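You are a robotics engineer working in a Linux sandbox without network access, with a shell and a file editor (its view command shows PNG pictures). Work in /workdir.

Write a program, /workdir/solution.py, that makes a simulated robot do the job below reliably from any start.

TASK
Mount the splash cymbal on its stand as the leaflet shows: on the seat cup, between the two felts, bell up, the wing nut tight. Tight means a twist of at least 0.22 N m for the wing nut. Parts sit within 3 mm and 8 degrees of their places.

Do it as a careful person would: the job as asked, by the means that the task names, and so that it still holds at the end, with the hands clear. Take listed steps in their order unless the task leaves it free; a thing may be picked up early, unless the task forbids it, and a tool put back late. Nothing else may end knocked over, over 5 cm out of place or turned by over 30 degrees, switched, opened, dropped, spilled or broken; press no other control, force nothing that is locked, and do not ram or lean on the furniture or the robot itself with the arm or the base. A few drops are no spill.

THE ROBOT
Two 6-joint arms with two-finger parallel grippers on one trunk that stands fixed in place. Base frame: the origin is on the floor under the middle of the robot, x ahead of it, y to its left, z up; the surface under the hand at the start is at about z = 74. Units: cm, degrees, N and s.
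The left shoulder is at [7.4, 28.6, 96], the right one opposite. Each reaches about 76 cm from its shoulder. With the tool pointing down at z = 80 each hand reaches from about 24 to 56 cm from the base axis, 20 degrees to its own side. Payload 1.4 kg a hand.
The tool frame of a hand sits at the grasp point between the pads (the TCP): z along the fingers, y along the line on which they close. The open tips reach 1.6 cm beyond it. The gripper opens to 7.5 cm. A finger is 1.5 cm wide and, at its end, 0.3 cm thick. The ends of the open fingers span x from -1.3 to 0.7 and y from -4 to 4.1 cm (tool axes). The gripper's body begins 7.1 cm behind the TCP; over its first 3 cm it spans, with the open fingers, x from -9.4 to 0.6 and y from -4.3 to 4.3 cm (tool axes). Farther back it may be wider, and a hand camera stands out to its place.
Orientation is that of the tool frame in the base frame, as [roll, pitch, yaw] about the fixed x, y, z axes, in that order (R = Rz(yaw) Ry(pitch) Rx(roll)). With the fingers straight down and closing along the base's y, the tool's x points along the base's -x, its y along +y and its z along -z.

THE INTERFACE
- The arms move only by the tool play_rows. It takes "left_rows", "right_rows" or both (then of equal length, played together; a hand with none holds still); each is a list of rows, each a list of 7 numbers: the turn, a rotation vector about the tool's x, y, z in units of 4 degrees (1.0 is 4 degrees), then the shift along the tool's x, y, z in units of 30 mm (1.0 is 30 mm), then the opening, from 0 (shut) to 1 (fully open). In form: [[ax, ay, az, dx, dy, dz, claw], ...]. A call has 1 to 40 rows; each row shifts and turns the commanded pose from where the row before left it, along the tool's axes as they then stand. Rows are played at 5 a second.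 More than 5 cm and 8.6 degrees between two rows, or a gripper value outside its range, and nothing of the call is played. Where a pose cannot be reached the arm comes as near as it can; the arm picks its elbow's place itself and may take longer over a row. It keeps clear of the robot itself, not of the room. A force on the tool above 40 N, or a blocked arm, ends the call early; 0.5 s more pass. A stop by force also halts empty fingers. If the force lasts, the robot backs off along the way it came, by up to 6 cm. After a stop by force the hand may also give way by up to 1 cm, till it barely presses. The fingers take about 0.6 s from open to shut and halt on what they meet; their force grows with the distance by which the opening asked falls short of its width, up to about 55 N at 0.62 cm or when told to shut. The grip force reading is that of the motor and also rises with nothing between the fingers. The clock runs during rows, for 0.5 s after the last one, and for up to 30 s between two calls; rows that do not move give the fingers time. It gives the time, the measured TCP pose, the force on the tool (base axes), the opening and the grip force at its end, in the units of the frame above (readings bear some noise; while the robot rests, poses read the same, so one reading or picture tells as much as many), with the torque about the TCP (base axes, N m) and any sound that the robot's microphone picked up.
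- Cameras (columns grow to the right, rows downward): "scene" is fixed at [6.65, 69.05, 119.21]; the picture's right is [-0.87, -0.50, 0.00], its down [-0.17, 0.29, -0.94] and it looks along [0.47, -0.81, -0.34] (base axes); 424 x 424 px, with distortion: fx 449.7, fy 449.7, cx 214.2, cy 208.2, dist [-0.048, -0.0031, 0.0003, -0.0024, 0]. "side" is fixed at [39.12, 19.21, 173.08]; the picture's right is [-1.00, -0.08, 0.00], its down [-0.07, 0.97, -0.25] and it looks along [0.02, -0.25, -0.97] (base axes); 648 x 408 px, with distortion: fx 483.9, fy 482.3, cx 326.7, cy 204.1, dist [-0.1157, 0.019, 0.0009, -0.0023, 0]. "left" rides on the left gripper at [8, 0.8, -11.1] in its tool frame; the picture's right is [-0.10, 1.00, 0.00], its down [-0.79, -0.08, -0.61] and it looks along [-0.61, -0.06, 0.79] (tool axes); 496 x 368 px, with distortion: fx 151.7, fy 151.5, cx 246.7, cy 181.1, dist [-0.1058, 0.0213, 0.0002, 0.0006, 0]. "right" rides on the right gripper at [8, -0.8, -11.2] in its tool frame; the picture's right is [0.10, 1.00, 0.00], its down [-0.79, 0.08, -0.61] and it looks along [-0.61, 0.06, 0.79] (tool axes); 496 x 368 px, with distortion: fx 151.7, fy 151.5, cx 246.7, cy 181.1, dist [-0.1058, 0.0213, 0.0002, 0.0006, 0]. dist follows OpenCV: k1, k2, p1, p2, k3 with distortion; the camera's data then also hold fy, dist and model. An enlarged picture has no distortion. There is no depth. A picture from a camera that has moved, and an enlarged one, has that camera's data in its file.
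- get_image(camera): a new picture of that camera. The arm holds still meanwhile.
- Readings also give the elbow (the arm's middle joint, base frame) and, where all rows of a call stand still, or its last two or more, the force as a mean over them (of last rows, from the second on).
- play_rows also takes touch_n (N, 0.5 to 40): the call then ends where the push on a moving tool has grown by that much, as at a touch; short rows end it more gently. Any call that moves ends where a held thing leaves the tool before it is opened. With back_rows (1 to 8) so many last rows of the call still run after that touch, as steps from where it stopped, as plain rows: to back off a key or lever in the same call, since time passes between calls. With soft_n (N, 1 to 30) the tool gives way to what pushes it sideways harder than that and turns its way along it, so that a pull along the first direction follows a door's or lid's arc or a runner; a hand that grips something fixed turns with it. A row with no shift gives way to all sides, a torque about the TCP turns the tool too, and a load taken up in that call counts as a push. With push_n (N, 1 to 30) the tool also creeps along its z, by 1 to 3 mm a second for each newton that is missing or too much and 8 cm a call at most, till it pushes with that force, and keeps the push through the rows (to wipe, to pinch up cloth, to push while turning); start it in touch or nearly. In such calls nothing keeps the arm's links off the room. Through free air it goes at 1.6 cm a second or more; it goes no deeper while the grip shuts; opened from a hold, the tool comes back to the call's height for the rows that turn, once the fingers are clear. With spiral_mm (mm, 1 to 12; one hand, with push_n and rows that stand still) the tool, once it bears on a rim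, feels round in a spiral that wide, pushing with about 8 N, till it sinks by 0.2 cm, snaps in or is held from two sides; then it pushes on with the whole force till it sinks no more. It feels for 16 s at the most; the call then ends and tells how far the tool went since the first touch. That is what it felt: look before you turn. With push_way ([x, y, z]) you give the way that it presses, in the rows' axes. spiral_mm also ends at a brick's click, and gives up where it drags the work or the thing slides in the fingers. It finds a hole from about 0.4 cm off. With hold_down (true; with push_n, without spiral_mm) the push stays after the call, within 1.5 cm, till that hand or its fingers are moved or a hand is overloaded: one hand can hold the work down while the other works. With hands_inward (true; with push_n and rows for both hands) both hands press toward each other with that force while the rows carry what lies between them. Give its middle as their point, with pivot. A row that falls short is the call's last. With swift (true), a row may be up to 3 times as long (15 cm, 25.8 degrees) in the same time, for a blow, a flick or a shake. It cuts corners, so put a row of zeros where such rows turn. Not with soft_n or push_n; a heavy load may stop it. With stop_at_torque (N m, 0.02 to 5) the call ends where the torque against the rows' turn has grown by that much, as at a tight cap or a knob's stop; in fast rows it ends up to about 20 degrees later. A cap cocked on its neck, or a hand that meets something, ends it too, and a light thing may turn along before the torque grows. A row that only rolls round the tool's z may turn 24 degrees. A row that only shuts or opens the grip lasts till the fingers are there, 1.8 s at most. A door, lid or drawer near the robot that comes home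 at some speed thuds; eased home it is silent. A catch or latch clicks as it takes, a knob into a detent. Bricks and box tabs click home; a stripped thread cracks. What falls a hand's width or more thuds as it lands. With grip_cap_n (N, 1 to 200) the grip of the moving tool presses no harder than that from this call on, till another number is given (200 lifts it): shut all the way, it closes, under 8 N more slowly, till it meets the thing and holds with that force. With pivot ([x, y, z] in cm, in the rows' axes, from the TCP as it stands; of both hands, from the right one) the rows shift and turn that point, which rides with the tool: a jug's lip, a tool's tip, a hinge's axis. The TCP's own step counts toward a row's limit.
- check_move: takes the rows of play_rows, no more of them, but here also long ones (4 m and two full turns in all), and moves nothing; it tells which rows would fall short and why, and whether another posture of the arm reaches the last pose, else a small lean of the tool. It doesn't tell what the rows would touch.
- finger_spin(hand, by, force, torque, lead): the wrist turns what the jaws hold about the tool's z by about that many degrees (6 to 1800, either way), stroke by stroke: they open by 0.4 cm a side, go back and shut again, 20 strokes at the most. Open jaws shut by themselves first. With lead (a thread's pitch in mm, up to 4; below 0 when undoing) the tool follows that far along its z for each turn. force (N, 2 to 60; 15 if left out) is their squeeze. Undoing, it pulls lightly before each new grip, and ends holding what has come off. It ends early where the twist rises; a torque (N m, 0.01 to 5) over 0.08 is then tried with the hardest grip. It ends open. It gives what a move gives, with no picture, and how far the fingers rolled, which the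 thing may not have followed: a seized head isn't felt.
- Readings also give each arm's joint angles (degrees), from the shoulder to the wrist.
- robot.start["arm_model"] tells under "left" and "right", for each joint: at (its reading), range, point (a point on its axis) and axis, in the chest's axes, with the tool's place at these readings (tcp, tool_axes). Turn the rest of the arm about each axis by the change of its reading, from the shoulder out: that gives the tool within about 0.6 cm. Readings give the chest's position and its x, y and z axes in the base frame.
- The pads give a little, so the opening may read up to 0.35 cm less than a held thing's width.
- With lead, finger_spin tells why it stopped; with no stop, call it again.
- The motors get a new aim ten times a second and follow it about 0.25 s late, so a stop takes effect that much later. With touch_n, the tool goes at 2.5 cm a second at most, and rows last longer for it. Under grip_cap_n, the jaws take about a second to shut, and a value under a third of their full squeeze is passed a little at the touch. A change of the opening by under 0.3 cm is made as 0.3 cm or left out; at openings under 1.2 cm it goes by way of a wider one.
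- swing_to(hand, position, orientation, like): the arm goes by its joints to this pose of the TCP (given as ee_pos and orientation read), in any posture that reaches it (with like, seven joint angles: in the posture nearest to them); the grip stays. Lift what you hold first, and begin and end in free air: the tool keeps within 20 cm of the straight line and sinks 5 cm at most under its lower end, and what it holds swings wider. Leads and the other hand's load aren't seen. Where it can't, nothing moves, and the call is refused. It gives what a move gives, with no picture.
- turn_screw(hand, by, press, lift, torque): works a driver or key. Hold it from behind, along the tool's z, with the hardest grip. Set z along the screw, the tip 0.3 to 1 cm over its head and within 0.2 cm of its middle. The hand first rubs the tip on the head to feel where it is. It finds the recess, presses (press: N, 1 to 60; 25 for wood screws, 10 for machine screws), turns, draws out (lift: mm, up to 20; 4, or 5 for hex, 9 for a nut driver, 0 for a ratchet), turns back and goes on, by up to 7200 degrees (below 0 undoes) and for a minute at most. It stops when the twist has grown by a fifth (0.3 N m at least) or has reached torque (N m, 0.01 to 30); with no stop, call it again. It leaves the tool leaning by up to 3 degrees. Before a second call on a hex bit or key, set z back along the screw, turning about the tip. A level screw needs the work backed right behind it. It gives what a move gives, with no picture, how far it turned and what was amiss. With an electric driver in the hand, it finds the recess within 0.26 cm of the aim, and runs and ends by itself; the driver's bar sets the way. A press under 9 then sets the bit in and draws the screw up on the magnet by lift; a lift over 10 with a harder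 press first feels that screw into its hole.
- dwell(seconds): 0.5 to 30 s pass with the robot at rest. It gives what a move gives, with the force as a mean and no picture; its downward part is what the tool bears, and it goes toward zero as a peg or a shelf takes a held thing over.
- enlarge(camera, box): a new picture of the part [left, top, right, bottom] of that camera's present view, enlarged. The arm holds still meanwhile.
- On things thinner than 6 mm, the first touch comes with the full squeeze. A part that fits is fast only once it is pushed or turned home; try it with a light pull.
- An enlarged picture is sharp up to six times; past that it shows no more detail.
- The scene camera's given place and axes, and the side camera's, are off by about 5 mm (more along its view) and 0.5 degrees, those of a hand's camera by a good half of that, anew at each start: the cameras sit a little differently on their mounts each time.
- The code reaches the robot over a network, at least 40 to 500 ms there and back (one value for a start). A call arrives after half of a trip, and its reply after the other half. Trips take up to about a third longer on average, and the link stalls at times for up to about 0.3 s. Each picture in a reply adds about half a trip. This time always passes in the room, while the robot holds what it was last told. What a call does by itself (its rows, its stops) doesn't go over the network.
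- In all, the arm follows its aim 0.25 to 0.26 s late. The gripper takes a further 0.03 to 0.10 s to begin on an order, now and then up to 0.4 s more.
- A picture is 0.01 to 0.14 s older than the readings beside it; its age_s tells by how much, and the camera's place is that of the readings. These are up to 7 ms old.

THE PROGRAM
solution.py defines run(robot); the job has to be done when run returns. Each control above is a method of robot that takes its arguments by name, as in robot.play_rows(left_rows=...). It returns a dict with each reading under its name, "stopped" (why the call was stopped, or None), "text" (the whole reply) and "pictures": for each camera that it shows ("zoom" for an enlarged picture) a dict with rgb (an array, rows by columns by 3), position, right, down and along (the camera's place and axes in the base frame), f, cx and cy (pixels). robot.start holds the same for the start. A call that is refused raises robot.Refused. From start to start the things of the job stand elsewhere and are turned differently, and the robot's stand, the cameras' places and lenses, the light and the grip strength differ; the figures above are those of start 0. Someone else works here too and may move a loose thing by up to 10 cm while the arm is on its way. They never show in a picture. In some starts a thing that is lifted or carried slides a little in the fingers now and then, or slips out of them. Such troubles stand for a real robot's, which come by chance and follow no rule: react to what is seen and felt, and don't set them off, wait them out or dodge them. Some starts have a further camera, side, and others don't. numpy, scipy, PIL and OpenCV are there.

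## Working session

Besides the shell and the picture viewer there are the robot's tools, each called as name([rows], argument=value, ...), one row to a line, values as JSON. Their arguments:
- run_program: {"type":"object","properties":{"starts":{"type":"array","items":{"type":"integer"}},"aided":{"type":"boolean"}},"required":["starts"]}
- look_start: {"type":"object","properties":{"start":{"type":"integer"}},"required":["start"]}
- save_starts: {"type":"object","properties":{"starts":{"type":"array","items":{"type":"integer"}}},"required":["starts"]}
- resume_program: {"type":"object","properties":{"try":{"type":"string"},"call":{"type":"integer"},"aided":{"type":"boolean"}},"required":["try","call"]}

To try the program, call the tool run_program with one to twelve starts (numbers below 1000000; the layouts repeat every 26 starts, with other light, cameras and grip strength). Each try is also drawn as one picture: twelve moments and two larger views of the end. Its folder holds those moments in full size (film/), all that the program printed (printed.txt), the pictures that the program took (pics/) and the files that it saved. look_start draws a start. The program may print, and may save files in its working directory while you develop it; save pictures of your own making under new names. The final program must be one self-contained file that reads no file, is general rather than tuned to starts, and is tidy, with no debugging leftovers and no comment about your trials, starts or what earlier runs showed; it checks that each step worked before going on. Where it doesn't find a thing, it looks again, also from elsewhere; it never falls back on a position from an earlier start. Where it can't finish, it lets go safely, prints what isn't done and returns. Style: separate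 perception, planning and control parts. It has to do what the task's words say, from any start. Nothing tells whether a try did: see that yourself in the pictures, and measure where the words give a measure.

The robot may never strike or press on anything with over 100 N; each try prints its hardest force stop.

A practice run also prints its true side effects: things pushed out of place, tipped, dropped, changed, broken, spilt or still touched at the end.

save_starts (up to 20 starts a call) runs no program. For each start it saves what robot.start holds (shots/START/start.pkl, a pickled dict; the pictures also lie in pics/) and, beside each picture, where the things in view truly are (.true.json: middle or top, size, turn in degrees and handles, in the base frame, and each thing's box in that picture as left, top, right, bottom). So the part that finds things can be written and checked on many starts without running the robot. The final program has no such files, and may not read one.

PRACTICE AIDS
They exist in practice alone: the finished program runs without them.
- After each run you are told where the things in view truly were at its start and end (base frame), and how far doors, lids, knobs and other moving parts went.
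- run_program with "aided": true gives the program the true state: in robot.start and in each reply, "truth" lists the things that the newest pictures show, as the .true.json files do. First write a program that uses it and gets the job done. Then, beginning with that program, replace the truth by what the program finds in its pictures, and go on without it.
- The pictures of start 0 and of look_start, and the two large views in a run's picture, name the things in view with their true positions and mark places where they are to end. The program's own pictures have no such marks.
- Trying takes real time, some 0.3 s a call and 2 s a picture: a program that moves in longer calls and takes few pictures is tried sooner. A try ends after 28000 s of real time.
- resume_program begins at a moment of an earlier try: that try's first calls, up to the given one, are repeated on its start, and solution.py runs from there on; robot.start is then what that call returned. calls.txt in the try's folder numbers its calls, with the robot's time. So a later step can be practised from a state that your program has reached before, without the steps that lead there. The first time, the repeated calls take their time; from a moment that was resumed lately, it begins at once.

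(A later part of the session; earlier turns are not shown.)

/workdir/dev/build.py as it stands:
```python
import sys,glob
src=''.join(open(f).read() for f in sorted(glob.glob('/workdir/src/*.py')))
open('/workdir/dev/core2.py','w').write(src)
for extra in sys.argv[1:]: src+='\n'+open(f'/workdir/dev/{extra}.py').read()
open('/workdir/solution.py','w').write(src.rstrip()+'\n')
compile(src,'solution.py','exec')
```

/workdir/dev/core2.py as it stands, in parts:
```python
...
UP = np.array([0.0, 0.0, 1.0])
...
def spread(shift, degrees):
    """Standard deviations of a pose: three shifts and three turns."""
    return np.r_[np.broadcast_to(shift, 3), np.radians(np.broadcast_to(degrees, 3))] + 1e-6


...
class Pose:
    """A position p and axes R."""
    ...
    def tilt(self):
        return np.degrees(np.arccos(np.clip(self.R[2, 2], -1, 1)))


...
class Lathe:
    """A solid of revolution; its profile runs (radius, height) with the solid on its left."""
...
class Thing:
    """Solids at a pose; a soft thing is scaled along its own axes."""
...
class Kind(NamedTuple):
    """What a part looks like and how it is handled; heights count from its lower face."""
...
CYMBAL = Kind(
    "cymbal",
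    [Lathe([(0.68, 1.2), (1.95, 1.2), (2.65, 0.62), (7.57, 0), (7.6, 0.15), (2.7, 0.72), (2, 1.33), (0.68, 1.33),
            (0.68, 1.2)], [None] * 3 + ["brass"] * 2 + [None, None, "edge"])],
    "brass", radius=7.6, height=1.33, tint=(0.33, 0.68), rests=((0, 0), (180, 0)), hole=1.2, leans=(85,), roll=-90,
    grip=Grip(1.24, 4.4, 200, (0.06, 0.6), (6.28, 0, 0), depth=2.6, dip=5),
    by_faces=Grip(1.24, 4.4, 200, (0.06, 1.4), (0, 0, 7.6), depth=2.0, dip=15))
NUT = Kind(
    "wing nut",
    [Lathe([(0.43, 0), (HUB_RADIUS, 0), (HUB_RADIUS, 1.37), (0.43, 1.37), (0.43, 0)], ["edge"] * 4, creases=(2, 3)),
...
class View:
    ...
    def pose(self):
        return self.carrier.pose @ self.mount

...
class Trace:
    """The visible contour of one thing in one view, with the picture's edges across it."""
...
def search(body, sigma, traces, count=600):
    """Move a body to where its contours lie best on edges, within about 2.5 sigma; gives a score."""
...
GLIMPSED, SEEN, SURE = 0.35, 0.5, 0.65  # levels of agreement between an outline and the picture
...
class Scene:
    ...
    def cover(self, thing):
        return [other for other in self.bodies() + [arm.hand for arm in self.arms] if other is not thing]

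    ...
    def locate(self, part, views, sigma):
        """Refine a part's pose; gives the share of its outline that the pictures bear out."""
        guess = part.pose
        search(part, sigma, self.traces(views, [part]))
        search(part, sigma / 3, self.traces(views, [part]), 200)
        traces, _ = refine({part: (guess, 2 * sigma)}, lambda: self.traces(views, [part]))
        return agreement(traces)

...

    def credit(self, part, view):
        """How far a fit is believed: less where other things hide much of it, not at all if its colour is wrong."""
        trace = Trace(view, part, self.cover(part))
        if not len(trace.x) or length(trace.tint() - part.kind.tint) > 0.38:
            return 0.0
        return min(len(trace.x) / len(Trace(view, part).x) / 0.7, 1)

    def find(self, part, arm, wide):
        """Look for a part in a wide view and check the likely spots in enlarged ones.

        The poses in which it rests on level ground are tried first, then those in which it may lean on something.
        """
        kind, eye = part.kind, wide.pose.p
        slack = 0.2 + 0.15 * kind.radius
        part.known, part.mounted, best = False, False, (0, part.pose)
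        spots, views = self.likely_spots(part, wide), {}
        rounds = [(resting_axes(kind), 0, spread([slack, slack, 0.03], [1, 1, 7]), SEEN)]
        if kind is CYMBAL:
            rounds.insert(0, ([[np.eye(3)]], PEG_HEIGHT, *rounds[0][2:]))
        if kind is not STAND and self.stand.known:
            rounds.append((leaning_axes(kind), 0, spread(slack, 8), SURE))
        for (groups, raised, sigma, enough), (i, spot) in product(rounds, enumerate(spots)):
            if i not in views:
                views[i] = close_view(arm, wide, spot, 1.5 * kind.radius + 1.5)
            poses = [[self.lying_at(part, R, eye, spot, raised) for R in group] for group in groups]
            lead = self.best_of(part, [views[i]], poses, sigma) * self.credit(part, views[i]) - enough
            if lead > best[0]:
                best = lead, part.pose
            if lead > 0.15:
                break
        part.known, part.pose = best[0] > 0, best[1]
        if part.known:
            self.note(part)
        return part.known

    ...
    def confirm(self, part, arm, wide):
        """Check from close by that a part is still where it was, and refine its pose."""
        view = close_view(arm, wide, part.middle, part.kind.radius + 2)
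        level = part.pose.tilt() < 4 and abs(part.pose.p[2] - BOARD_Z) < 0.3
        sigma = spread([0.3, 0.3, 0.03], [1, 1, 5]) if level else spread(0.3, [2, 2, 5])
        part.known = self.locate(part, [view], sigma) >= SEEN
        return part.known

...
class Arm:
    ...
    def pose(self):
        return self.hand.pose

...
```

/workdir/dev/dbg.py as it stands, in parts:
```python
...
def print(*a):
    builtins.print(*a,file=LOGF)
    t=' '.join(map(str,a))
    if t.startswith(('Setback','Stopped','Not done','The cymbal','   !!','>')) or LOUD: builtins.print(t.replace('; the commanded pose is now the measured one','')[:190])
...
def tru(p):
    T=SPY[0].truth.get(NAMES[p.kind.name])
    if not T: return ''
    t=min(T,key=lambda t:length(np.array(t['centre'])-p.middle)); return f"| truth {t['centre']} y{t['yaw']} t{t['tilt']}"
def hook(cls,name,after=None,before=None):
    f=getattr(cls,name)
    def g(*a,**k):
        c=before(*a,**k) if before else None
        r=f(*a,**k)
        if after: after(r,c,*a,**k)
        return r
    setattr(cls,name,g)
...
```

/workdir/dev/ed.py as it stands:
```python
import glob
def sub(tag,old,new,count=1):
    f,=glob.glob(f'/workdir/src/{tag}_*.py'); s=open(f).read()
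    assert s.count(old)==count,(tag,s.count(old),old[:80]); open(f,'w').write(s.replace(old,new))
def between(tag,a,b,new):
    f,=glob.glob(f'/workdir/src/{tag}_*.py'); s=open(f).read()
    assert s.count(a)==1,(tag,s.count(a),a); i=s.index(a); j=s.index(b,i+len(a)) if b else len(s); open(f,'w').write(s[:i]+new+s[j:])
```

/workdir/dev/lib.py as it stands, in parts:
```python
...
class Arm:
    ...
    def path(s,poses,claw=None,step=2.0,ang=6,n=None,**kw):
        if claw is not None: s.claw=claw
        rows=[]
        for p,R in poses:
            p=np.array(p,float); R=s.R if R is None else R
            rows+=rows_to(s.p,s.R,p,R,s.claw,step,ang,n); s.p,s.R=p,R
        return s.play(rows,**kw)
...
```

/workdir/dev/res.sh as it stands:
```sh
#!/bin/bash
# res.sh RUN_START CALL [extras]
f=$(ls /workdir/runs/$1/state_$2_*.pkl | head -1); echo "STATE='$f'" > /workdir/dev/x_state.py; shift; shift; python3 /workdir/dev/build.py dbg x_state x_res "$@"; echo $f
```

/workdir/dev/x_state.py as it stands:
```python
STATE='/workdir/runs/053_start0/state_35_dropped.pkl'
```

resume_program(try="053_start0", call=35, aided=true)

```text
start 0: the program ran to its end; ended at 487 s after 374 calls; force stops 0; side effects: none; picture: runs/057_start0/film.png
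truly, at the start (base frame, cm): seat cup middle [40.5, -15.5, 76.7], turned -90.0 degrees; cymbal felt middle [50.0, -15.5, 75.5], turned -90.0 degrees; splash cymbal middle [45.0, 15.0, 80.4], turned -90.0 degrees; cymbal felt middle [47.8, -22.2, 75.5], turned -54.0 degrees; wing nut middle [40.0, -24.0, 76.1], turned -65.0 degrees; cymbal stand middle [45.0, -3.0, 83.3], turned -90.0 degrees; grey parts board middle [45.0, -3.0, 77.8], turned -90.0 degrees
truly, at the end (base frame, cm): seat cup middle [40.4, -15.3, 76.7], turned -90.0 degrees; cymbal felt middle [49.9, -15.3, 75.5], turned -90.0 degrees; splash cymbal middle [43.6, -2.2, 86.6], turned 13.0 degrees; cymbal felt middle [47.7, -22.0, 75.5], turned -54.0 degrees; wing nut middle [39.9, -23.8, 76.1], turned -65.0 degrees; address label middle [41.3, 64.0, 81.5], turned -90.0 degrees; label feeder middle [45.6, 64.0, 77.7], turned -90.0 degrees; cymbal stand middle [43.5, -2.1, 83.3], turned -100.0 degrees
> fetched left az-75 l69 scoop w 0.14 [40.8   7.7  81.48] t29 | truth [39.7, 7.2, 82.2] y-116.0 t166
Setback: the cymbal is not on its seat.
> fetched left az-69 l84 grip w 0.17 [44.19 -2.7  92.31] t9 | truth [43.4, -2.4, 93.0] y-110.0 t170
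Setback: the cymbal is not seen in the fingers.
> fetched left az-60 l84 grip w 0.17 [45.44 14.89 86.26] t10 | truth [44.4, 14.9, 87.1] y-105.0 t171
Setback: the cymbal is not seen in the fingers.
> fetched left az-16 l60 scoop w 0.17 [53.42  9.01 79.64] t158 | truth [53.1, 9.3, 79.0] y-108.0 t157
> ['the seat cup is not mounted', 'the felt is not mounted', 'the felt is not mounted', 'the wing nut is not mounted', 'the wing nut is not tight']
```

```bash
cd /workdir && cut -c1-230 runs/057_start0/log.txt | head -70; ls runs/057_start0/ov | head -30
```

```text
saved 35 mount2
#43 gauge cymbal False 0.11 rod 0.81 hole [ 0.08  0.07 -4.7 ] t0.0 y-15 d [0. 0. 0.] | truth [39.1, 7.5, 75.7] y-116.0 t179 tint [0.31 0.27] [0.2  0.36] [0.08 0.07] [0.17 0.32]
#46 find cymbal r True 0.98 [0.39 0.75] [39.7   7.5  76.96] t2 y-1 | truth [39.1, 7.5, 75.7] y-116.0 t179
#51 confirm cymbal l az-76 l70 True 0.97 [ 0.1   0.01 -0.14] t2 [array([0.33, 0.71], dtype=float32)]
#57 take True w 0.17 F [-0.6, 0.5, 1.9] off [-0.03 -1.78 -0.96]
#60 lifted 0.14 | truth [39.7, 7.2, 82.2] y-116.0 t166
> fetched left az-75 l69 scoop w 0.14 [40.8   7.7  81.48] t29 | truth [39.7, 7.2, 82.2] y-116.0 t166
#70 gauge cymbal True 0.85 rod 0.81 hole [-0.82 -0.12  3.84] t1.6 y-2 d [-0.45 -0.47  1.95] | truth [44.2, -3.0, 93.8] y-118.0 t178 tint [0.32 0.58] [0.33 0.59] [0.22 0.38] [0.38 0.76]
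#82 gauge cymbal True 0.92 rod 0.84 hole [ 0.11 -0.28  0.9 ] t14.1 y13 d [-0.03 -0.14  0.06] | truth [44.9, -2.8, 90.9] y-104.0 t166 tint [0.37 0.68] [0.36 0.71] [0.23 0.47] [0.35 0.74]
#91 gauge cymbal True 0.93 rod 0.85 hole [ 0.13 -0.29  0.9 ] t14.6 y13 d [ 0.04 -0.09 -0.02] | truth [44.9, -2.8, 90.9] y-104.0 t166 tint [0.37 0.68] [0.36 0.71] [0.25 0.44] [0.35 0.72]
#102 gauge cymbal True 0.93 rod 0.84 hole [ 0.16 -0.28  0.93] t14.8 y11 d [ 0.04 -0.11 -0.03] | truth [44.8, -2.7, 91.0] y-105.0 t166 tint [0.37 0.68] [0.36 0.71] [0.23 0.47] [0.34 0.74]
#113 gauge cymbal True 0.93 rod 0.83 hole [ 0.13 -0.28  0.94] t14.3 y9 d [-0.01 -0.1  -0.01] | truth [44.7, -2.6, 91.0] y-105.0 t166 tint [0.37 0.68] [0.36 0.7 ] [0.22 0.43] [0.34 0.76]
#123 gauge cymbal True 0.93 rod 0.83 hole [ 0.12 -0.27  1.08] t14.0 y10 d [ 0.04 -0.05  0.02] | truth [44.6, -2.6, 91.1] y-105.0 t166 tint [0.37 0.67] [0.36 0.7 ] [0.24 0.45] [0.36 0.75]
#132 gauge cymbal True 0.93 rod 0.84 hole [ 0.13 -0.26  1.09] t14.1 y10 d [ 0.01 -0.08 -0.02] | truth [44.5, -2.5, 91.1] y-105.0 t166 tint [0.36 0.67] [0.36 0.7 ] [0.22 0.43] [0.35 0.76]
#140 gauge cymbal True 0.94 rod 0.76 hole [ 0.1  -0.24  1.1 ] t14.3 y9 d [ 0.11 -0.12  0.01] | truth [44.4, -2.4, 91.2] y-105.0 t166 tint [0.36 0.67] [0.36 0.69] [0.23 0.45] [0.35 0.76]
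#149 gauge cymbal True 0.94 rod 0.84 hole [ 0.11 -0.25  1.06] t14.1 y9 d [-0.01 -0.06  0.02] | truth [44.4, -2.3, 91.2] y-106.0 t167 tint [0.36 0.67] [0.36 0.69] [0.22 0.48] [0.36 0.74]
#162 gauge cymbal True 0.93 rod 0.84 hole [ 0.1  -0.31  1.06] t14.4 y8 d [ 0.02 -0.09  0.01] | truth [44.3, -2.4, 91.1] y-108.0 t166 tint [0.36 0.68] [0.36 0.72] [0.27 0.51] [0.35 0.75]
#170 gauge cymbal True 0.93 rod 0.83 hole [ 0.12 -0.27  1.04] t14.4 y6 d [ 0.03 -0.1  -0.03] | truth [44.2, -2.2, 91.1] y-108.0 t166 tint [0.36 0.67] [0.36 0.71] [0.27 0.45] [0.35 0.76]
#178 gauge cymbal True 0.94 rod 0.72 hole [ 0.1  -0.22  1.02] t14.1 y5 d [ 0.09 -0.09 -0.01] | truth [44.2, -2.1, 91.2] y-108.0 t167 tint [0.36 0.68] [0.36 0.7 ] [0.25 0.47] [0.34 0.76]
#186 gauge cymbal True 0.92 rod 0.72 hole [ 0.09 -0.22  0.99] t14.1 y4 d [-0.01 -0.03  0.02] | truth [44.1, -2.1, 91.1] y-109.0 t166 tint [0.36 0.69] [0.36 0.7 ] [0.26 0.48] [0.36 0.74]
#196 gauge cymbal True 0.93 rod 0.84 hole [ 0.12 -0.28  1.  ] t14.4 y7 d [-0.02 -0.08  0.03] | truth [44.1, -2.1, 91.1] y-106.0 t166 tint [0.36 0.67] [0.36 0.7 ] [0.23 0.46] [0.34 0.74]
#204 gauge cymbal True 0.93 rod 0.73 hole [ 0.1  -0.24  0.99] t14.2 y5 d [ 0.05 -0.09 -0.01] | truth [44.0, -2.0, 91.1] y-106.0 t166 tint [0.36 0.69] [0.35 0.71] [0.24 0.49] [0.34 0.75]
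#213 gauge cymbal True 0.93 rod 0.76 hole [ 0.1  -0.26  0.95] t14.5 y5 d [ 0.05 -0.04  0.01] | truth [43.9, -2.0, 91.1] y-107.0 t166 tint [0.36 0.69] [0.36 0.71] [0.26 0.49] [0.35 0.73]
#222 gauge cymbal True 0.93 rod 0.68 hole [ 0.12 -0.23  0.94] t14.6 y4 d [ 0.   -0.1   0.02] | truth [43.9, -1.8, 91.1] y-107.0 t166 tint [0.36 0.68] [0.36 0.7 ] [0.26 0.51] [0.34 0.75]
#235 gauge cymbal True 0.93 rod 0.74 hole [ 0.1  -0.27  0.9 ] t14.3 y1 d [ 0.01 -0.1  -0.  ] | truth [43.8, -1.9, 91.0] y-110.0 t166 tint [0.37 0.69] [0.35 0.71] [0.25 0.49] [0.36 0.75]
#245 gauge cymbal True 0.93 rod 0.70 hole [ 0.1  -0.24  0.89] t14.8 y-1 d [-0.01 -0.05 -0.03] | truth [43.6, -1.8, 91.0] y-110.0 t166 tint [0.35 0.69] [0.35 0.72] [0.27 0.5 ] [0.34 0.77]
#256 gauge cymbal True 0.93 rod 0.64 hole [ 0.04 -0.16  0.9 ] t14.6 y1 d [-0.05 -0.07 -0.03] | truth [43.5, -1.6, 91.0] y-110.0 t166 tint [0.36 0.69] [0.35 0.71] [0.24 0.48] [0.35 0.76]
#260 sink -1.3 2 True
#267 gauge cymbal True 0.92 rod 0.68 hole [ 0.02 -0.16 -1.32] t13.8 y-1 d [-0.05 -0.02  0.11] | truth [43.4, -1.7, 88.8] y-111.0 t167 tint [0.35 0.72] [0.35 0.68] [0.25 0.45] [0.36 0.78]
#267 lower True az-70 l68 F [2.1, -5.5, -0.5] w 0.14
#276 gauge cymbal True 0.89 rod 0.80 hole [ 0.07 -0.16 -2.24] t0.1 y-1 d [ 0.02 -0.18  2.46] | truth [43.6, -2.2, 87.8] y-111.0 t180 tint [0.35 0.71] [0.34 0.67] [0.28 0.55] [0.31 0.57]
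Setback: the cymbal is not on its seat.
#281 confirm cymbal l az-69 l84 True 0.88 [ 0.04 -0.03  0.06] t0 [array([0.34, 0.65], dtype=float32)]
#287 take True w 0.17 F [0.5, 0.0, 0.3] off [-0.04 -0.02  0.1 ]
> fetched left az-69 l84 grip w 0.17 [44.19 -2.7  92.31] t9 | truth [43.4, -2.4, 93.0] y-110.0 t170
#296 gauge cymbal False 0.19 rod 0.79 hole [-0.27 -0.1   1.83] t5.5 y-7 d [-0.07  0.   -0.07] | truth [43.1, -2.3, 93.9] y-115.0 t165 tint [0.23 0.32] [0.34 0.2 ] [0.31 0.15] [0.31 0.69]
Setback: the cymbal is not seen in the fingers.
#308 look l board 0.74 stand 0.00 d [-0.02 -0.09  0.07] [-0.24  0.03 -0.02]
#310 find cymbal l True 0.97 [0.33 0.67] [45.73 14.8  82.69] t1 y-121 | truth [44.7, 15.3, 81.6] y-106.0 t180
#315 confirm cymbal l az-60 l85 True 0.97 [-0.15  0.15  0.14] t0 [array([0.39, 0.65], dtype=float32)]
#319 take True w 0.17 F [0.4, -0.3, -0.5] off [ 0.04 -0.08  0.02]
> fetched left az-60 l84 grip w 0.17 [45.44 14.89 86.26] t10 | truth [44.4, 14.9, 87.1] y-105.0 t171
#330 gauge cymbal False 0.15 rod 0.79 hole [0.15 0.09 1.89] t5.9 y-137 d [ 0.12  0.1  -0.02] | truth [43.5, -2.3, 93.9] y-119.0 t165 tint [0.2  0.38] [0.31 0.23] [0.01 0.02] [0.32 0.67]
Setback: the cymbal is not seen in the fingers.
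#343 look l board 1.00 stand 0.25 d [ 0.   -0.1   0.06] [-0.15 -0.02 -0.04]
#345 find cymbal l True 0.76 [0.31 0.65] [53.1   8.89 75.57] t180 y-2 | truth [52.2, 9.5, 75.6] y-109.0 t180
#351 look l board 0.93 stand 0.17 d [ 0.25 -0.12  0.13] [-0.37 -0.22 -0.1 ]
#352 confirm cymbal l az-15 l57 True 0.91 [-0.09  0.08  0.26] t179 [array([0.33, 0.71], dtype=float32)]
#361 take True w 0.17 F [-0.2, 1.0, 2.6] off [-0.05  0.64 -0.47]
#364 lifted 0.17 | truth [53.1, 9.3, 79.0] y-108.0 t157
> fetched left az-16 l60 scoop w 0.17 [53.42  9.01 79.64] t158 | truth [53.1, 9.3, 79.0] y-108.0 t157
#375 gauge cymbal True 0.97 rod 0.80 hole [ 0.06 -0.95  2.38] t14.6 y-94 d [ 0.02 -0.79  0.03] | truth [43.5, -2.9, 93.6] y14.0 t14 tint [0.34 0.62] [0.36 0.65] [0.3  0.46] [0.33 0.5 ]
#387 gauge cymbal True 0.97 rod 0.80 hole [ 0.13 -0.    0.52] t15.0 y-94 d [0.01 0.01 0.02] | truth [43.6, -1.9, 91.7] y14.0 t15 tint [0.35 0.64] [0.37 0.67] [0.28 0.46] [0.32 0.47]
#397 gauge cymbal True 0.96 rod 0.79 hole [-0.    0.03 -1.95] t15.2 y-93 d [-0.02  0.02  0.02] | truth [43.5, -1.8, 89.3] y14.0 t15 tint [0.35 0.68] [0.36 0.64] [0.26 0.42] [0.31 0.43]
#397 lower True az-78 l82 F [-1.6, -0.1, -0.4] w 0.17
#406 gauge cymbal True 0.94 rod 0.75 hole [ 0.09 -0.16 -4.69] t0.1 y-94 d [-0.   -0.17  0.01] | truth [43.6, -2.2, 86.6] y13.0 t0 tint [0.35 0.7 ] [0.34 0.62] [0.31 0.47] [0.26 0.37]
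saved 406 withdraw
> ['the seat cup is not mounted', 'the felt is not mounted', 'the felt is not mounted', 'the wing nut is not mounted', 'the wing nut is not tight']
#409 end
001_gauge.jpg
002_gauge.jpg
003_gauge.jpg
004_gauge.jpg
005_find_cymbal.jpg
006_confirm.jpg
007_lifted.jpg
008_gauge.jpg
009_gauge.jpg
010_gauge.jpg
011_gauge.jpg
012_gauge.jpg
013_gauge.jpg
014_gauge.jpg
015_gauge.jpg
016_gauge.jpg
017_gauge.jpg
018_gauge.jpg
019_gauge.jpg
020_gauge.jpg
021_gauge.jpg
022_gauge.jpg
023_gauge.jpg
024_gauge.jpg
025_gauge.jpg
026_gauge.jpg
027_gauge.jpg
028_gauge.jpg
029_gauge.jpg
030_gauge.jpg
```

```bash
cd /workdir && python3 -c "
import cv2,numpy as np
d='runs/057_start0/ov/'
a=[cv2.imread(d+n) for n in ('005_find_cymbal.jpg','006_confirm.jpg','008_gauge.jpg','010_gauge.jpg')]
a=[cv2.resize(x,(800,594)) for x in a]
cv2.imwrite('/tmp/v.png',np.vstack([np.hstack(a[:2]),np.hstack(a[2:])]))
"
```

```text
(no output)
```

View /tmp/v.png

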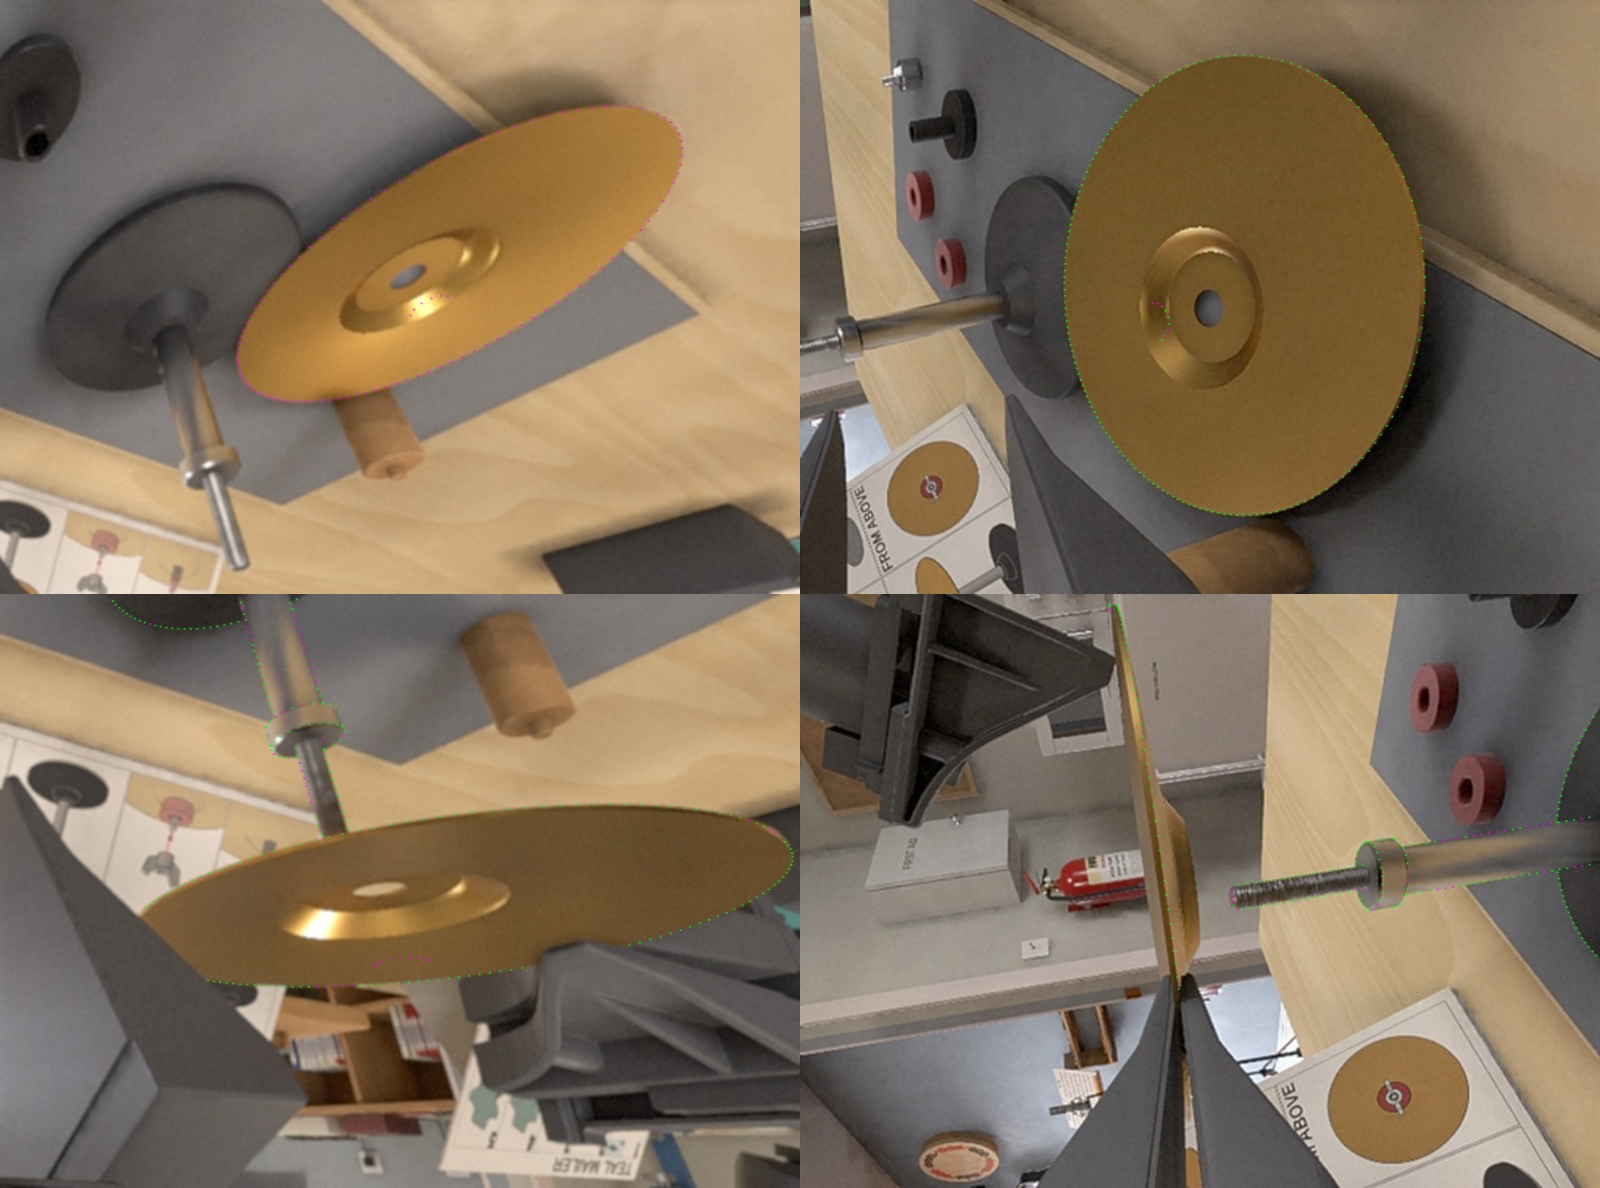

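```bash
cd /workdir && python3 - <<'E'
import sys; sys.path.insert(0,'dev')
from ed import *
sub('b','''NUT = Kind(
''','''CYMBAL_HOLE = [Lathe([(1.5, 1.33), (0.68, 1.33), (0.68, 1.2), (1.5, 1.2)], ["brass"] * 4)]
OVERTURNED = Pose(0.15 * UP, np.diag([1, -1, -1]))  # leaves the cymbal's rim where it is
NUT = Kind(
''')
sub('d','''    def credit(self, part, view):''','''    def overturned(self, part, view):
        """Whether the cymbal's hole shows that it lies the other way up than its pose has it."""
        if part.kind is not CYMBAL:
            return False
        holes = Thing(CYMBAL_HOLE, part.pose), Thing(CYMBAL_HOLE, part.pose @ OVERTURNED)
        fit, other = (search(hole, spread(0.15, 0), [Trace(view, hole, self.cover(part))], 100) for hole in holes)
        return other > fit + 0.1

    def credit(self, part, view):''')
sub('d','''            if lead > best[0]:
                best = lead, part.pose
''','''            if lead > best[0]:
                best = lead, part.pose @ OVERTURNED if self.overturned(part, views[i]) else part.pose
''')
sub('d','''        part.known = self.locate(part, [view], sigma) >= SEEN
''','''        part.known = self.locate(part, [view], sigma) >= SEEN and not self.overturned(part, view)
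''')
E
cat >> dev/dbg.py <<'E'
def _ov(r,c,s,p,v):
    if p.kind is CYMBAL:
        holes = Thing(CYMBAL_HOLE, p.pose), Thing(CYMBAL_HOLE, p.pose @ OVERTURNED)
        print('> overturned' if r else 'overturned',r,np.array([search(hole, spread(0.15, 0), [Trace(v, hole, s.cover(p))], 100) for hole in holes]),f't{p.pose.tilt():.0f}',tru(p))
hook(Scene,'overturned',_ov)
E
bash dev/res.sh 053_start0 35 x_rec
```

```text
/workdir/runs/053_start0/state_35_dropped.pkl
```

resume_program(try="053_start0", call=35, aided=true)

```text
start 0: the program ran to its end; ended at 167 s after 72 calls; force stops 0; side effects: none; picture: runs/058_start0/film.png
truly, at the start (base frame, cm): seat cup middle [40.5, -15.5, 76.7], turned -90.0 degrees; cymbal felt middle [50.0, -15.5, 75.5], turned -90.0 degrees; splash cymbal middle [45.0, 15.0, 80.4], turned -90.0 degrees; cymbal felt middle [47.8, -22.2, 75.5], turned -54.0 degrees; wing nut middle [40.0, -24.0, 76.1], turned -65.0 degrees; cymbal stand middle [45.0, -3.0, 83.3], turned -90.0 degrees; grey parts board middle [45.0, -3.0, 77.8], turned -90.0 degrees
truly, at the end (base frame, cm): seat cup middle [40.5, -15.5, 76.7], turned -90.0 degrees; cymbal felt middle [50.0, -15.5, 75.5], turned -90.0 degrees; splash cymbal middle [45.1, -3.2, 86.6], turned -31.0 degrees; cymbal felt middle [47.8, -22.2, 75.5], turned -54.0 degrees; wing nut middle [40.0, -24.0, 76.1], turned -65.0 degrees; address label middle [41.3, 64.0, 81.5], turned -90.0 degrees; label feeder middle [45.6, 64.0, 77.7], turned -90.0 degrees; cymbal stand middle [45.0, -3.0, 83.3], turned -90.0 degrees
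> overturned True [0.18 0.48] t2 | truth [39.1, 7.5, 75.7] y-116.0 t179
> fetched left az-75 l70 scoop w 0.14 [40.36  7.24 79.88] t168 | truth [39.5, 7.0, 79.5] y-117.0 t167
> ['the seat cup is not mounted', 'the felt is not mounted', 'the felt is not mounted', 'the wing nut is not mounted', 'the wing nut is not tight']
```

```bash
cd /workdir && cut -c1-200 runs/058_start0/log.txt | head -50; bash dev/res.sh 053_start1 39 x_rec
```

```text
saved 35 mount2
#43 gauge cymbal False 0.13 rod 0.79 hole [ 0.07  0.07 -4.7 ] t0.0 y-15 d [0. 0. 0.] | truth [39.1, 7.5, 75.7] y-116.0 t179 tint [0.29 0.26] [0.2  0.35] [0.04 0.09] [0.22 0.02]
> overturned True [0.18 0.48] t2 | truth [39.1, 7.5, 75.7] y-116.0 t179
#46 find cymbal r True 0.91 [0.38 0.76] [39.73  7.67 75.64] t178 y-1 | truth [39.1, 7.5, 75.7] y-116.0 t179
overturned False [0.57 0.11] t179 | truth [39.1, 7.5, 75.7] y-116.0 t179
#51 confirm cymbal l az-76 l70 True 0.98 [ 0.08 -0.18  0.06] t179 [array([0.33, 0.69], dtype=float32)]
#59 take True w 0.14 F [0.8, -0.5, 2.3] off [ 0.17  0.48 -0.22]
#62 lifted 0.14 | truth [39.5, 7.0, 79.5] y-117.0 t167
> fetched left az-75 l70 scoop w 0.14 [40.36  7.24 79.88] t168 | truth [39.5, 7.0, 79.5] y-117.0 t167
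#73 gauge cymbal True 0.99 rod 0.82 hole [ 0.77 -0.17  1.64] t16.1 y-152 d [ 0.8  -0.23  0.35] | truth [45.7, -3.0, 92.8] y-29.0 t16 tint [0.35 0.62] [0.36 0.57] [0.28 0.4 ] [0.28 0.38]
#85 gauge cymbal True 0.97 rod 0.87 hole [-0.11 -0.09  0.48] t15.1 y-152 d [-0.08 -0.02  0.11] | truth [44.9, -2.9, 91.7] y-30.0 t15 tint [0.35 0.65] [0.35 0.63] [0.27 0.4 ] [0.27 0.38]
#95 gauge cymbal True 0.96 rod 0.82 hole [-0.23 -0.13 -1.94] t15.1 y-153 d [-0.    0.06  0.04] | truth [44.8, -3.0, 89.3] y-30.0 t15 tint [0.35 0.66] [0.36 0.67] [0.27 0.36] [0.26 0.31]
#95 lower True az-77 l83 F [-0.9, 0.3, -0.5] w 0.14
#104 gauge cymbal True 0.91 rod 0.81 hole [ 0.08 -0.18 -4.65] t0.1 y-154 d [ 0.08 -0.16  0.05] | truth [45.1, -3.2, 86.6] y-31.0 t0 tint [0.36 0.61] [0.3  0.51] [0.3  0.53] [0.27 0.47]
saved 104 withdraw
> ['the seat cup is not mounted', 'the felt is not mounted', 'the felt is not mounted', 'the wing nut is not mounted', 'the wing nut is not tight']
#107 end
/workdir/runs/053_start1/state_39_dropped.pkl
```

resume_program(try="053_start1", call=39, aided=true)

```text
start 1: the program ran to its end; ended at 387 s after 267 calls; force stops 0; side effects: none; picture: runs/059_start1/film.png
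truly, at the start (base frame, cm): seat cup middle [45.5, -15.5, 76.7], turned -90.0 degrees; cymbal felt middle [55.1, -17.3, 75.5], turned 28.0 degrees; splash cymbal middle [50.0, 15.0, 80.4], turned -90.0 degrees; cymbal felt middle [54.0, -24.0, 75.5], turned -90.0 degrees; wing nut middle [45.0, -24.0, 76.1], turned -65.0 degrees; cymbal stand middle [50.0, -3.0, 83.3], turned -90.0 degrees; grey parts board middle [50.0, -3.0, 77.8], turned -90.0 degrees
truly, at the end (base frame, cm): seat cup middle [45.5, -15.5, 76.7], turned -90.0 degrees; cymbal felt middle [55.1, -17.3, 75.5], turned 28.0 degrees; splash cymbal middle [50.0, -2.9, 86.6], turned 160.0 degrees; cymbal felt middle [54.0, -24.0, 75.5], turned -90.0 degrees; wing nut middle [45.0, -24.0, 76.1], turned -65.0 degrees; address label middle [46.3, 64.0, 81.5], turned -90.0 degrees; label feeder middle [50.6, 64.0, 77.7], turned -90.0 degrees
Setback: the grip missed the cymbal.
Setback: the cymbal is not where it was.
> fetched left az30 l62 scoop w 0.17 [44.92  2.12 80.5 ] t36 | truth [44.6, 3.5, 80.4] y-135.0 t34
> ['the seat cup is not mounted', 'the felt is not mounted', 'the felt is not mounted', 'the wing nut is not mounted', 'the wing nut is not tight']
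```

```bash
cd /workdir && cut -c1-200 runs/059_start1/log.txt | head -50; bash dev/res.sh 053_start3 34 x_rec
```

```text
saved 39 mount2
#42 look r board 0.94 stand 0.88 d [0.16 0.71 0.34] [0.17 0.32 0.01]
#43 look l board 0.89 stand 0.34 d [0.08 0.1  0.11] [-0.1   0.    0.17]
#47 gauge cymbal False 0.13 rod 0.60 hole [ 0.11  0.08 -4.7 ] t0.0 y23 d [0. 0. 0.] | truth [46.0, 0.8, 81.5] y-127.0 t57 tint [-0.05 -0.05] [ 0.12 -0.03] [0.15 0.29] [0.15 0.32]
#50 find cymbal r False 0.69 [-0.09  0.01] [50.63 -3.02 86.56] t0 y23 | truth [46.0, 0.8, 81.5] y-127.0 t57
#51 look l board 0.88 stand 0.36 d [ 0.03 -0.01  0.05] [-0.07 -0.1  -0.03]
overturned False [0.46 0.11] t57 | truth [46.0, 0.8, 81.5] y-127.0 t57
#53 find cymbal l True 0.96 [0.33 0.75] [46.48  0.67 81.43] t57 y-126 | truth [46.0, 0.8, 81.5] y-127.0 t57
overturned False [0.55 0.11] t57 | truth [46.0, 0.8, 81.5] y-127.0 t57
#59 confirm cymbal r az61 l70 True 0.97 [-0.01 -0.07  0.09] t57 [array([0.21, 0.59], dtype=float32)]
#68 take False w 0.0 F [-1.5, 0.2, 1.8] off [ 1.16 -0.48 -0.24]
Setback: the grip missed the cymbal.
#77 confirm cymbal r az62 l69 False 0.15 [-0.15  0.24  0.05] t57 [array([0.06, 0.26], dtype=float32)]
overturned False [0.44 0.12] t12 | truth [43.9, 2.7, 77.1] y-139.0 t12
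#79 find cymbal r True 1.00 [0.21 0.64] [44.38  2.46 77.08] t12 y-109 | truth [43.9, 2.7, 77.1] y-139.0 t12
Setback: the cymbal is not where it was.
overturned False [0.52 0.13] t11 | truth [43.9, 2.7, 77.1] y-139.0 t12
#85 confirm cymbal l az27 l61 True 0.74 [ 0.12 -0.13  0.03] t11 [array([0.33, 0.74], dtype=float32)]
#92 take True w 0.2 F [-3.9, 7.3, 8.2] off [ 0.17  3.11 -2.07]
#95 lifted 0.17 | truth [44.6, 3.5, 80.4] y-135.0 t34
> fetched left az30 l62 scoop w 0.17 [44.92  2.12 80.5 ] t36 | truth [44.6, 3.5, 80.4] y-135.0 t34
#105 gauge cymbal True 0.71 rod 0.85 hole [0.22 0.09 1.87] t14.8 y-169 d [ 0.04 -0.06  0.61] | truth [50.6, -2.4, 92.8] y162.0 t16 tint [0.21 0.37] [0.13 0.45] [0.33 0.68] [0.36 0.79]
#117 gauge cymbal True 0.68 rod 0.87 hole [0.04 0.2  0.41] t15.3 y-167 d [0.06 0.13 0.07] | truth [50.5, -2.4, 91.4] y164.0 t16 tint [0.19 0.43] [0.12 0.38] [0.33 0.64] [0.36 0.79]
#128 gauge cymbal True 0.71 rod 0.88 hole [-0.18 -0.14  0.41] t15.3 y-167 d [-0.08 -0.08  0.02] | truth [50.3, -2.6, 91.3] y164.0 t16 tint [0.19 0.39] [0.11 0.4 ] [0.32 0.55] [0.35 0.78]
#139 gauge cymbal True 0.70 rod 0.89 hole [-0.14 -0.21  0.37] t15.3 y-167 d [-0.12 -0.14  0.06] | truth [50.4, -2.7, 91.3] y163.0 t16 tint [0.19 0.4 ] [0.11 0.41] [0.34 0.59] [0.36 0.81]
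#147 gauge cymbal True 0.67 rod 0.87 hole [-0.01  0.14  0.42] t15.2 y-167 d [0.08 0.12 0.02] | truth [50.4, -2.4, 91.4] y163.0 t16 tint [0.19 0.4 ] [0.12 0.41] [0.33 0.62] [0.37 0.79]
#152 sink -0.6 4 True
#154 sink -1.3 2 True
#161 gauge cymbal True 0.77 rod 0.81 hole [-0.31 -0.41 -2.06] t15.3 y-169 d [-0.09 -0.11  0.02] | truth [50.2, -3.0, 88.9] y162.0 t16 tint [0.09 0.36] [0.16 0.39] [0.3  0.57] [0.37 0.79]
#161 lower False az-31 l81 F [-2.2, 1.1, 0.0] w 0.17
#174 gauge cymbal True 0.70 rod 0.89 hole [0.04 0.07 0.43] t15.4 y-166 d [-0.08  0.03  0.1 ] | truth [50.5, -2.5, 91.4] y165.0 t16 tint [0.18 0.4 ] [0.09 0.39] [0.32 0.67] [0.36 0.79]
#179 sink -0.6 4 True
#187 gauge cymbal True 0.80 rod 0.82 hole [-0.26 -0.35 -1.95] t15.0 y-167 d [-0.   -0.02  0.02] | truth [50.2, -2.9, 89.0] y163.0 t16 tint [0.13 0.39] [0.15 0.39] [0.32 0.58] [0.36 0.79]
#187 lower False az-30 l81 F [-1.2, -0.1, 0.3] w 0.17
#199 gauge cymbal True 0.70 rod 0.89 hole [-0.09 -0.1   0.39] t15.2 y-167 d [-0.08 -0.06  0.03] | truth [50.4, -2.6, 91.3] y164.0 t16 tint [0.18 0.41] [0.11 0.4 ] [0.33 0.61] [0.37 0.79]
#204 sink -0.6 4 True
#212 gauge cymbal True 0.76 rod 0.80 hole [-0.25 -0.4  -2.06] t15.4 y-169 d [ 0.04 -0.01  0.05] | truth [50.2, -3.0, 88.9] y162.0 t16 tint [0.14 0.41] [0.18 0.41] [0.29 0.57] [0.36 0.8 ]
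#212 lower False az-31 l80 F [-1.4, -0.1, 0.2] w 0.17
#225 gauge cymbal True 0.65 rod 0.86 hole [0.02 0.23 0.43] t15.2 y-168 d [0.03 0.15 0.05] | truth [50.5, -2.3, 91.4] y164.0 t16 tint [0.19 0.4 ] [0.13 0.39] [0.33 0.63] [0.37 0.8 ]
#236 gauge cymbal True 0.65 rod 0.88 hole [ 0.01 -0.04  0.37] t15.1 y-168 d [0.06 0.04 0.03] | truth [50.4, -2.6, 91.3] y164.0 t16 tint [0.19 0.42] [0.11 0.41] [0.33 0.59] [0.36 0.81]
#239 sink -0.6 2 True
#247 gauge cymbal True 0.78 rod 0.81 hole [-0.25 -0.26 -2.42] t15.7 y-168 d [-0.08 -0.09 -0.05] | truth [50.1, -2.8, 88.5] y164.0 t17 tint [0.13 0.48] [0.17 0.41] [0.32 0.63] [0.37 0.79]
#247 lower False az-29 l80 F [0.3, -0.9, 0.1] w 0.17
#258 gauge cymbal True 0.70 rod 0.88 hole [-0.16 -0.23  0.37] t15.3 y-168 d [-0.14 -0.16  0.06] | truth [50.3, -2.7, 91.3] y163.0 t16 tint [0.19 0.44] [0.14 0.4 ] [0.33 0.58] [0.37 0.79]
#266 gauge cymbal True 0.67 rod 0.88 hole [0.1  0.12 0.69] t14.9 y-167 d [0.05 0.08 0.09] | truth [50.5, -2.4, 91.6] y163.0 t16 tint [0.19 0.42] [0.11 0.42] [0.31 0.63] [0.37 0.79]
#274 gauge cymbal True 0.68 rod 0.85 hole [0.16 0.2  0.84] t14.7 y-167 d [ 0.09  0.12 -0.03] | truth [50.6, -2.4, 91.8] y163.0 t16 tint [0.2  0.39] [0.14 0.41] [0.34 0.65] [0.37 0.8 ]
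#283 gauge cymbal True 0.68 rod 0.88 hole [0.02 0.04 0.39] t15.2 y-168 d [0.01 0.02 0.03] | truth [50.5, -2.5, 91.3] y163.0 t16 tint [0.18 0.41] [0.11 0.39] [0.33 0.62] [0.36 0.8 ]
#286 sink -0.6 2 True
#294 gauge cymbal True 0.78 rod 0.80 hole [-0.14 -0.16 -2.36] t15.7 y-169 d [ 0.    0.02 -0.05] | truth [50.2, -2.8, 88.6] y163.0 t17 tint [0.11 0.47] [0.16 0.41] [0.32 0.61] [0.36 0.8 ]
#294 lower True az-30 l80 F [-0.2, 0.1, 0.1] w 0.17
/workdir/runs/053_start3/state_34_dropped.pkl
```

resume_program(try="053_start3", call=34, aided=true)

```text
start 3: the program ran to its end; ended at 252 s after 86 calls; force stops 0; side effects: none; picture: runs/060_start3/film.png
truly, at the start (base frame, cm): seat cup middle [41.7, -10.3, 76.7], turned -16.0 degrees; cymbal felt middle [50.0, -10.5, 75.5], turned -90.0 degrees; splash cymbal middle [45.0, 20.0, 80.4], turned -90.0 degrees; cymbal felt middle [49.0, -19.0, 75.5], turned -90.0 degrees; wing nut middle [40.0, -19.0, 76.1], turned -65.0 degrees; cymbal stand middle [45.0, 2.0, 83.3], turned -90.0 degrees; grey parts board middle [45.0, 2.0, 77.8], turned -90.0 degrees
truly, at the end (base frame, cm): seat cup middle [41.7, -10.3, 76.7], turned -16.0 degrees; cymbal felt middle [50.0, -10.5, 75.5], turned -90.0 degrees; splash cymbal middle [46.6, 19.6, 80.1], turned 128.0 degrees; cymbal felt middle [49.0, -19.0, 75.5], turned -90.0 degrees; wing nut middle [40.0, -19.0, 76.1], turned -65.0 degrees; address label middle [41.3, 69.0, 81.5], turned -90.0 degrees; label feeder middle [45.6, 69.0, 77.7], turned -90.0 degrees; cymbal stand middle [45.0, 2.0, 83.3], turned -90.0 degrees; grey parts board middle [45.0, 2.0, 77.8], turned -90.0 degrees
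Setback: the cymbal is not where it was.
Setback: the cymbal is not where it was.
Setback: the cymbal is not where it was.
Setback: the cymbal is not where it was.
> fetched left az-99 l70 scoop w 0.17 [33.95 11.05 80.26] t168 | truth [33.5, 11.0, 79.8] y153.0 t167
Setback: the left arm has no clear way.
Setback: the left arm has no clear way.
Setback: the left arm has no clear way.
Setback: the left arm has no clear way.
Setback: the left arm has no clear way.
Stopped too many setbacks
Setback: the left arm has no clear way.
Setback: the left arm has no clear way.
Setback: the left arm has no clear way.
Setback: the left arm has no clear way.
Setback: the left arm has no clear way.
Setback: the left arm does not reach a pose.
> ['the seat cup is not mounted', 'the felt is not mounted', 'the cymbal is not mounted', 'the felt is not mounted', 'the wing nut is not mounted', 'the wing nut is not tight']
```

```bash
cd /workdir && cut -c1-200 runs/060_start3/log.txt | head -50
```

```text
saved 34 mount2
#37 look r board 0.86 stand 0.96 d [0.25 0.42 0.14] [0.28 0.2  0.63]
#42 gauge cymbal False 0.07 rod 0.85 hole [ 0.08  0.15 -4.7 ] t0.0 y-12 d [0. 0. 0.] | truth [33.7, 11.5, 75.5] y150.0 t165 tint [0.23 0.39] [0.25 0.45] [0.18 0.27] [0.17 0.36]
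overturned False [0.11 0.03] t28 | truth [33.7, 11.5, 75.5] y150.0 t165
#45 find cymbal r True 0.73 [0.26 0.43] [46.63 26.18 77.79] t28 y178 | truth [33.7, 11.5, 75.5] y150.0 t165
#51 confirm cymbal r az34 l68 False 0.13 [-0.53 -0.08 -0.91] t29 [array([0.34, 0.17], dtype=float32)]
overturned False [0.16 0.09] t31 | truth [33.7, 11.5, 75.5] y150.0 t165
#53 find cymbal r True 0.81 [0.26 0.43] [46.85 22.37 80.91] t31 y83 | truth [33.7, 11.5, 75.5] y150.0 t165
Setback: the cymbal is not where it was.
#60 confirm cymbal l az-35 l60 False 0.01 [ 0.15 -0.27 -0.05] t31 [array([0.04, 0.07], dtype=float32)]
overturned False [0.03 0.07] t49 | truth [33.7, 11.5, 75.5] y150.0 t165
#62 find cymbal l True 0.97 [0.12 0.14] [48.93 25.17 83.27] t49 y104 | truth [33.7, 11.5, 75.5] y150.0 t165
Setback: the cymbal is not where it was.
#66 look l board 0.92 stand 0.00 d [0.02 0.07 0.1 ] [-0.01 -0.02  0.07]
#67 confirm cymbal l az-19 l38 False 0.00 [0.56 0.2  0.35] t46 [array([0.06, 0.15], dtype=float32)]
overturned False [0.02 0.04] t62 | truth [33.7, 11.5, 75.5] y150.0 t165
#69 find cymbal l True 0.79 [0.2  0.43] [51.9  24.84 82.97] t62 y88 | truth [33.7, 11.5, 75.5] y150.0 t165
Setback: the cymbal is not where it was.
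#73 look l board 0.92 stand 0.00 d [0.07 0.05 0.17] [ 0.   -0.05  0.15]
#74 confirm cymbal l az-15 l25 False 0.05 [-0.07 -0.07 -0.04] t62 [array([0.04, 0.09], dtype=float32)]
#75 find cymbal l False 0.64 [0.19 0.41] [51.83 24.77 82.93] t62 y89 | truth [33.7, 11.5, 75.5] y150.0 t165
Setback: the cymbal is not where it was.
#83 gauge cymbal False 0.09 rod 0.85 hole [-0.01  0.01 -4.7 ] t0.0 y89 d [0. 0. 0.] | truth [33.7, 11.5, 75.5] y150.0 t165 tint [0.25 0.41] [0.26 0.45] [0.18 0.27] [0.18 0.38]
#86 find cymbal r False 0.34 [0.26 0.44] [45.57  2.41 86.57] t0 y89 | truth [33.7, 11.5, 75.5] y150.0 t165
overturned False [0.47 0.13] t164 | truth [33.7, 11.5, 75.5] y150.0 t165
#89 find cymbal l True 1.00 [0.28 0.78] [33.9  11.62 75.85] t164 y-56 | truth [33.7, 11.5, 75.5] y150.0 t165
overturned False [0.49 0.17] t165 | truth [33.7, 11.5, 75.5] y150.0 t165
#94 confirm cymbal l az-99 l70 True 0.95 [-0.   -0.03 -0.21] t165 [array([0.31, 0.79], dtype=float32)]
#103 take True w 0.19 F [-0.4, 2.2, 0.2] off [-0.46  1.06 -0.06]
#106 lifted 0.17 | truth [33.5, 11.0, 79.8] y153.0 t167
> fetched left az-99 l70 scoop w 0.17 [33.95 11.05 80.26] t168 | truth [33.5, 11.0, 79.8] y153.0 t167
Setback: the left arm has no clear way.
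Setback: the left arm has no clear way.
Setback: the left arm has no clear way.
Setback: the left arm has no clear way.
Setback: the left arm has no clear way.
Stopped too many setbacks
saved 108 withdraw
Setback: the left arm has no clear way.
Setback: the left arm has no clear way.
Setback: the left arm has no clear way.
Setback: the left arm has no clear way.
Setback: the left arm has no clear way.
#113 look l board 0.93 stand 0.30 d [-0.07  0.32 -0.2 ] [0.31 0.32 0.28]
Setback: the left arm does not reach a pose.
> ['the seat cup is not mounted', 'the felt is not mounted', 'the cymbal is not mounted', 'the felt is not mounted', 'the wing nut is not mounted', 'the wing nut is not tight']
#120 end
```

```bash
cd /workdir && cat dev/t_scoop2.py | head -60; cat dev/x_res.py; ls runs/060_start3/*.pkl
```

```text
import sys; sys.path.insert(0,'/workdir/dev')
from t_plan import *
for k in map(int,sys.argv[1:]):
  for dx,dy,flip in (9.5,25.6,0),(-9.5,25.6,0),(8.9,16.5,0),(7.5,11.5,0),(-7,11.8,0):
    job=make(k); sc=job.scene; pl=job.planner; S=sc.stand.pose.p
    for p in sc.parts[:2]: p.pose=Pose(sc.on_rod(p.seat)); p.mounted=True
    c=sc.cymbal; g=sc.ground(np.array([S[0]+dx,S[1]+dy,BOARD_Z])); c.pose=Pose([S[0]+dx,S[1]+dy,g+1.33*flip],turn(np.array([np.pi*flip,0,0]))); c.origin=c.middle
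    t=time.time(); o=pl.takings(c); t=time.time()-t
    if not o:
        try: a,Ps=pl.dragging(c); print(k,S[:2],dx,dy,"drag",a.side,al(Ps[0]))
        except Setback as e: print(k,S[:2],dx,dy,e)
        continue
    a,P=pl.cheapest(o,''); H,half=pl.threading(a,c,P,c.gripped(P))
    s=''
    try:
        ot=sc.other(a); s=go(job,ot,pl.rest(ot) if pl.across(a,c.hold) else pl.post(ot)); setw(a,4.4); s+=go(job,a,way_in(c,P)[0]); setq(a,a.joints_for([P])[0][0]); a.load=c; c.pose=c.gripped(a.pose); setw(a,.2)
        up=4+max(BOARD_Z-c.points()[:,2].min(),0); q,sh=a.joints_for([P.shifted(up*UP)]); setq(a,q[0]); s+=f' up {up:.1f} sh {sh[0]:.2f}'; s+=go(job,a,H)
    except Setback as e: s+=str(e)
    print(k,S[:2],dx,dy,flip,len(o),f'{min(x[0] for x in o):.1f}',a.side,al(P),P.p-c.pose.p*0,f'{t:.1f}s ->',al(H),half,s)
def run(robot):
    job=resume(robot,STATE)
    def survey(j): pass
    Job.survey=survey
    for step in job.do, job.leave:
        try: step()
        except Impasse as e: print('Stopped',e)
    print('>',job.undone()); log('end')
runs/060_start3/state_108_withdraw.pkl
runs/060_start3/state_34_mount2.pkl
```

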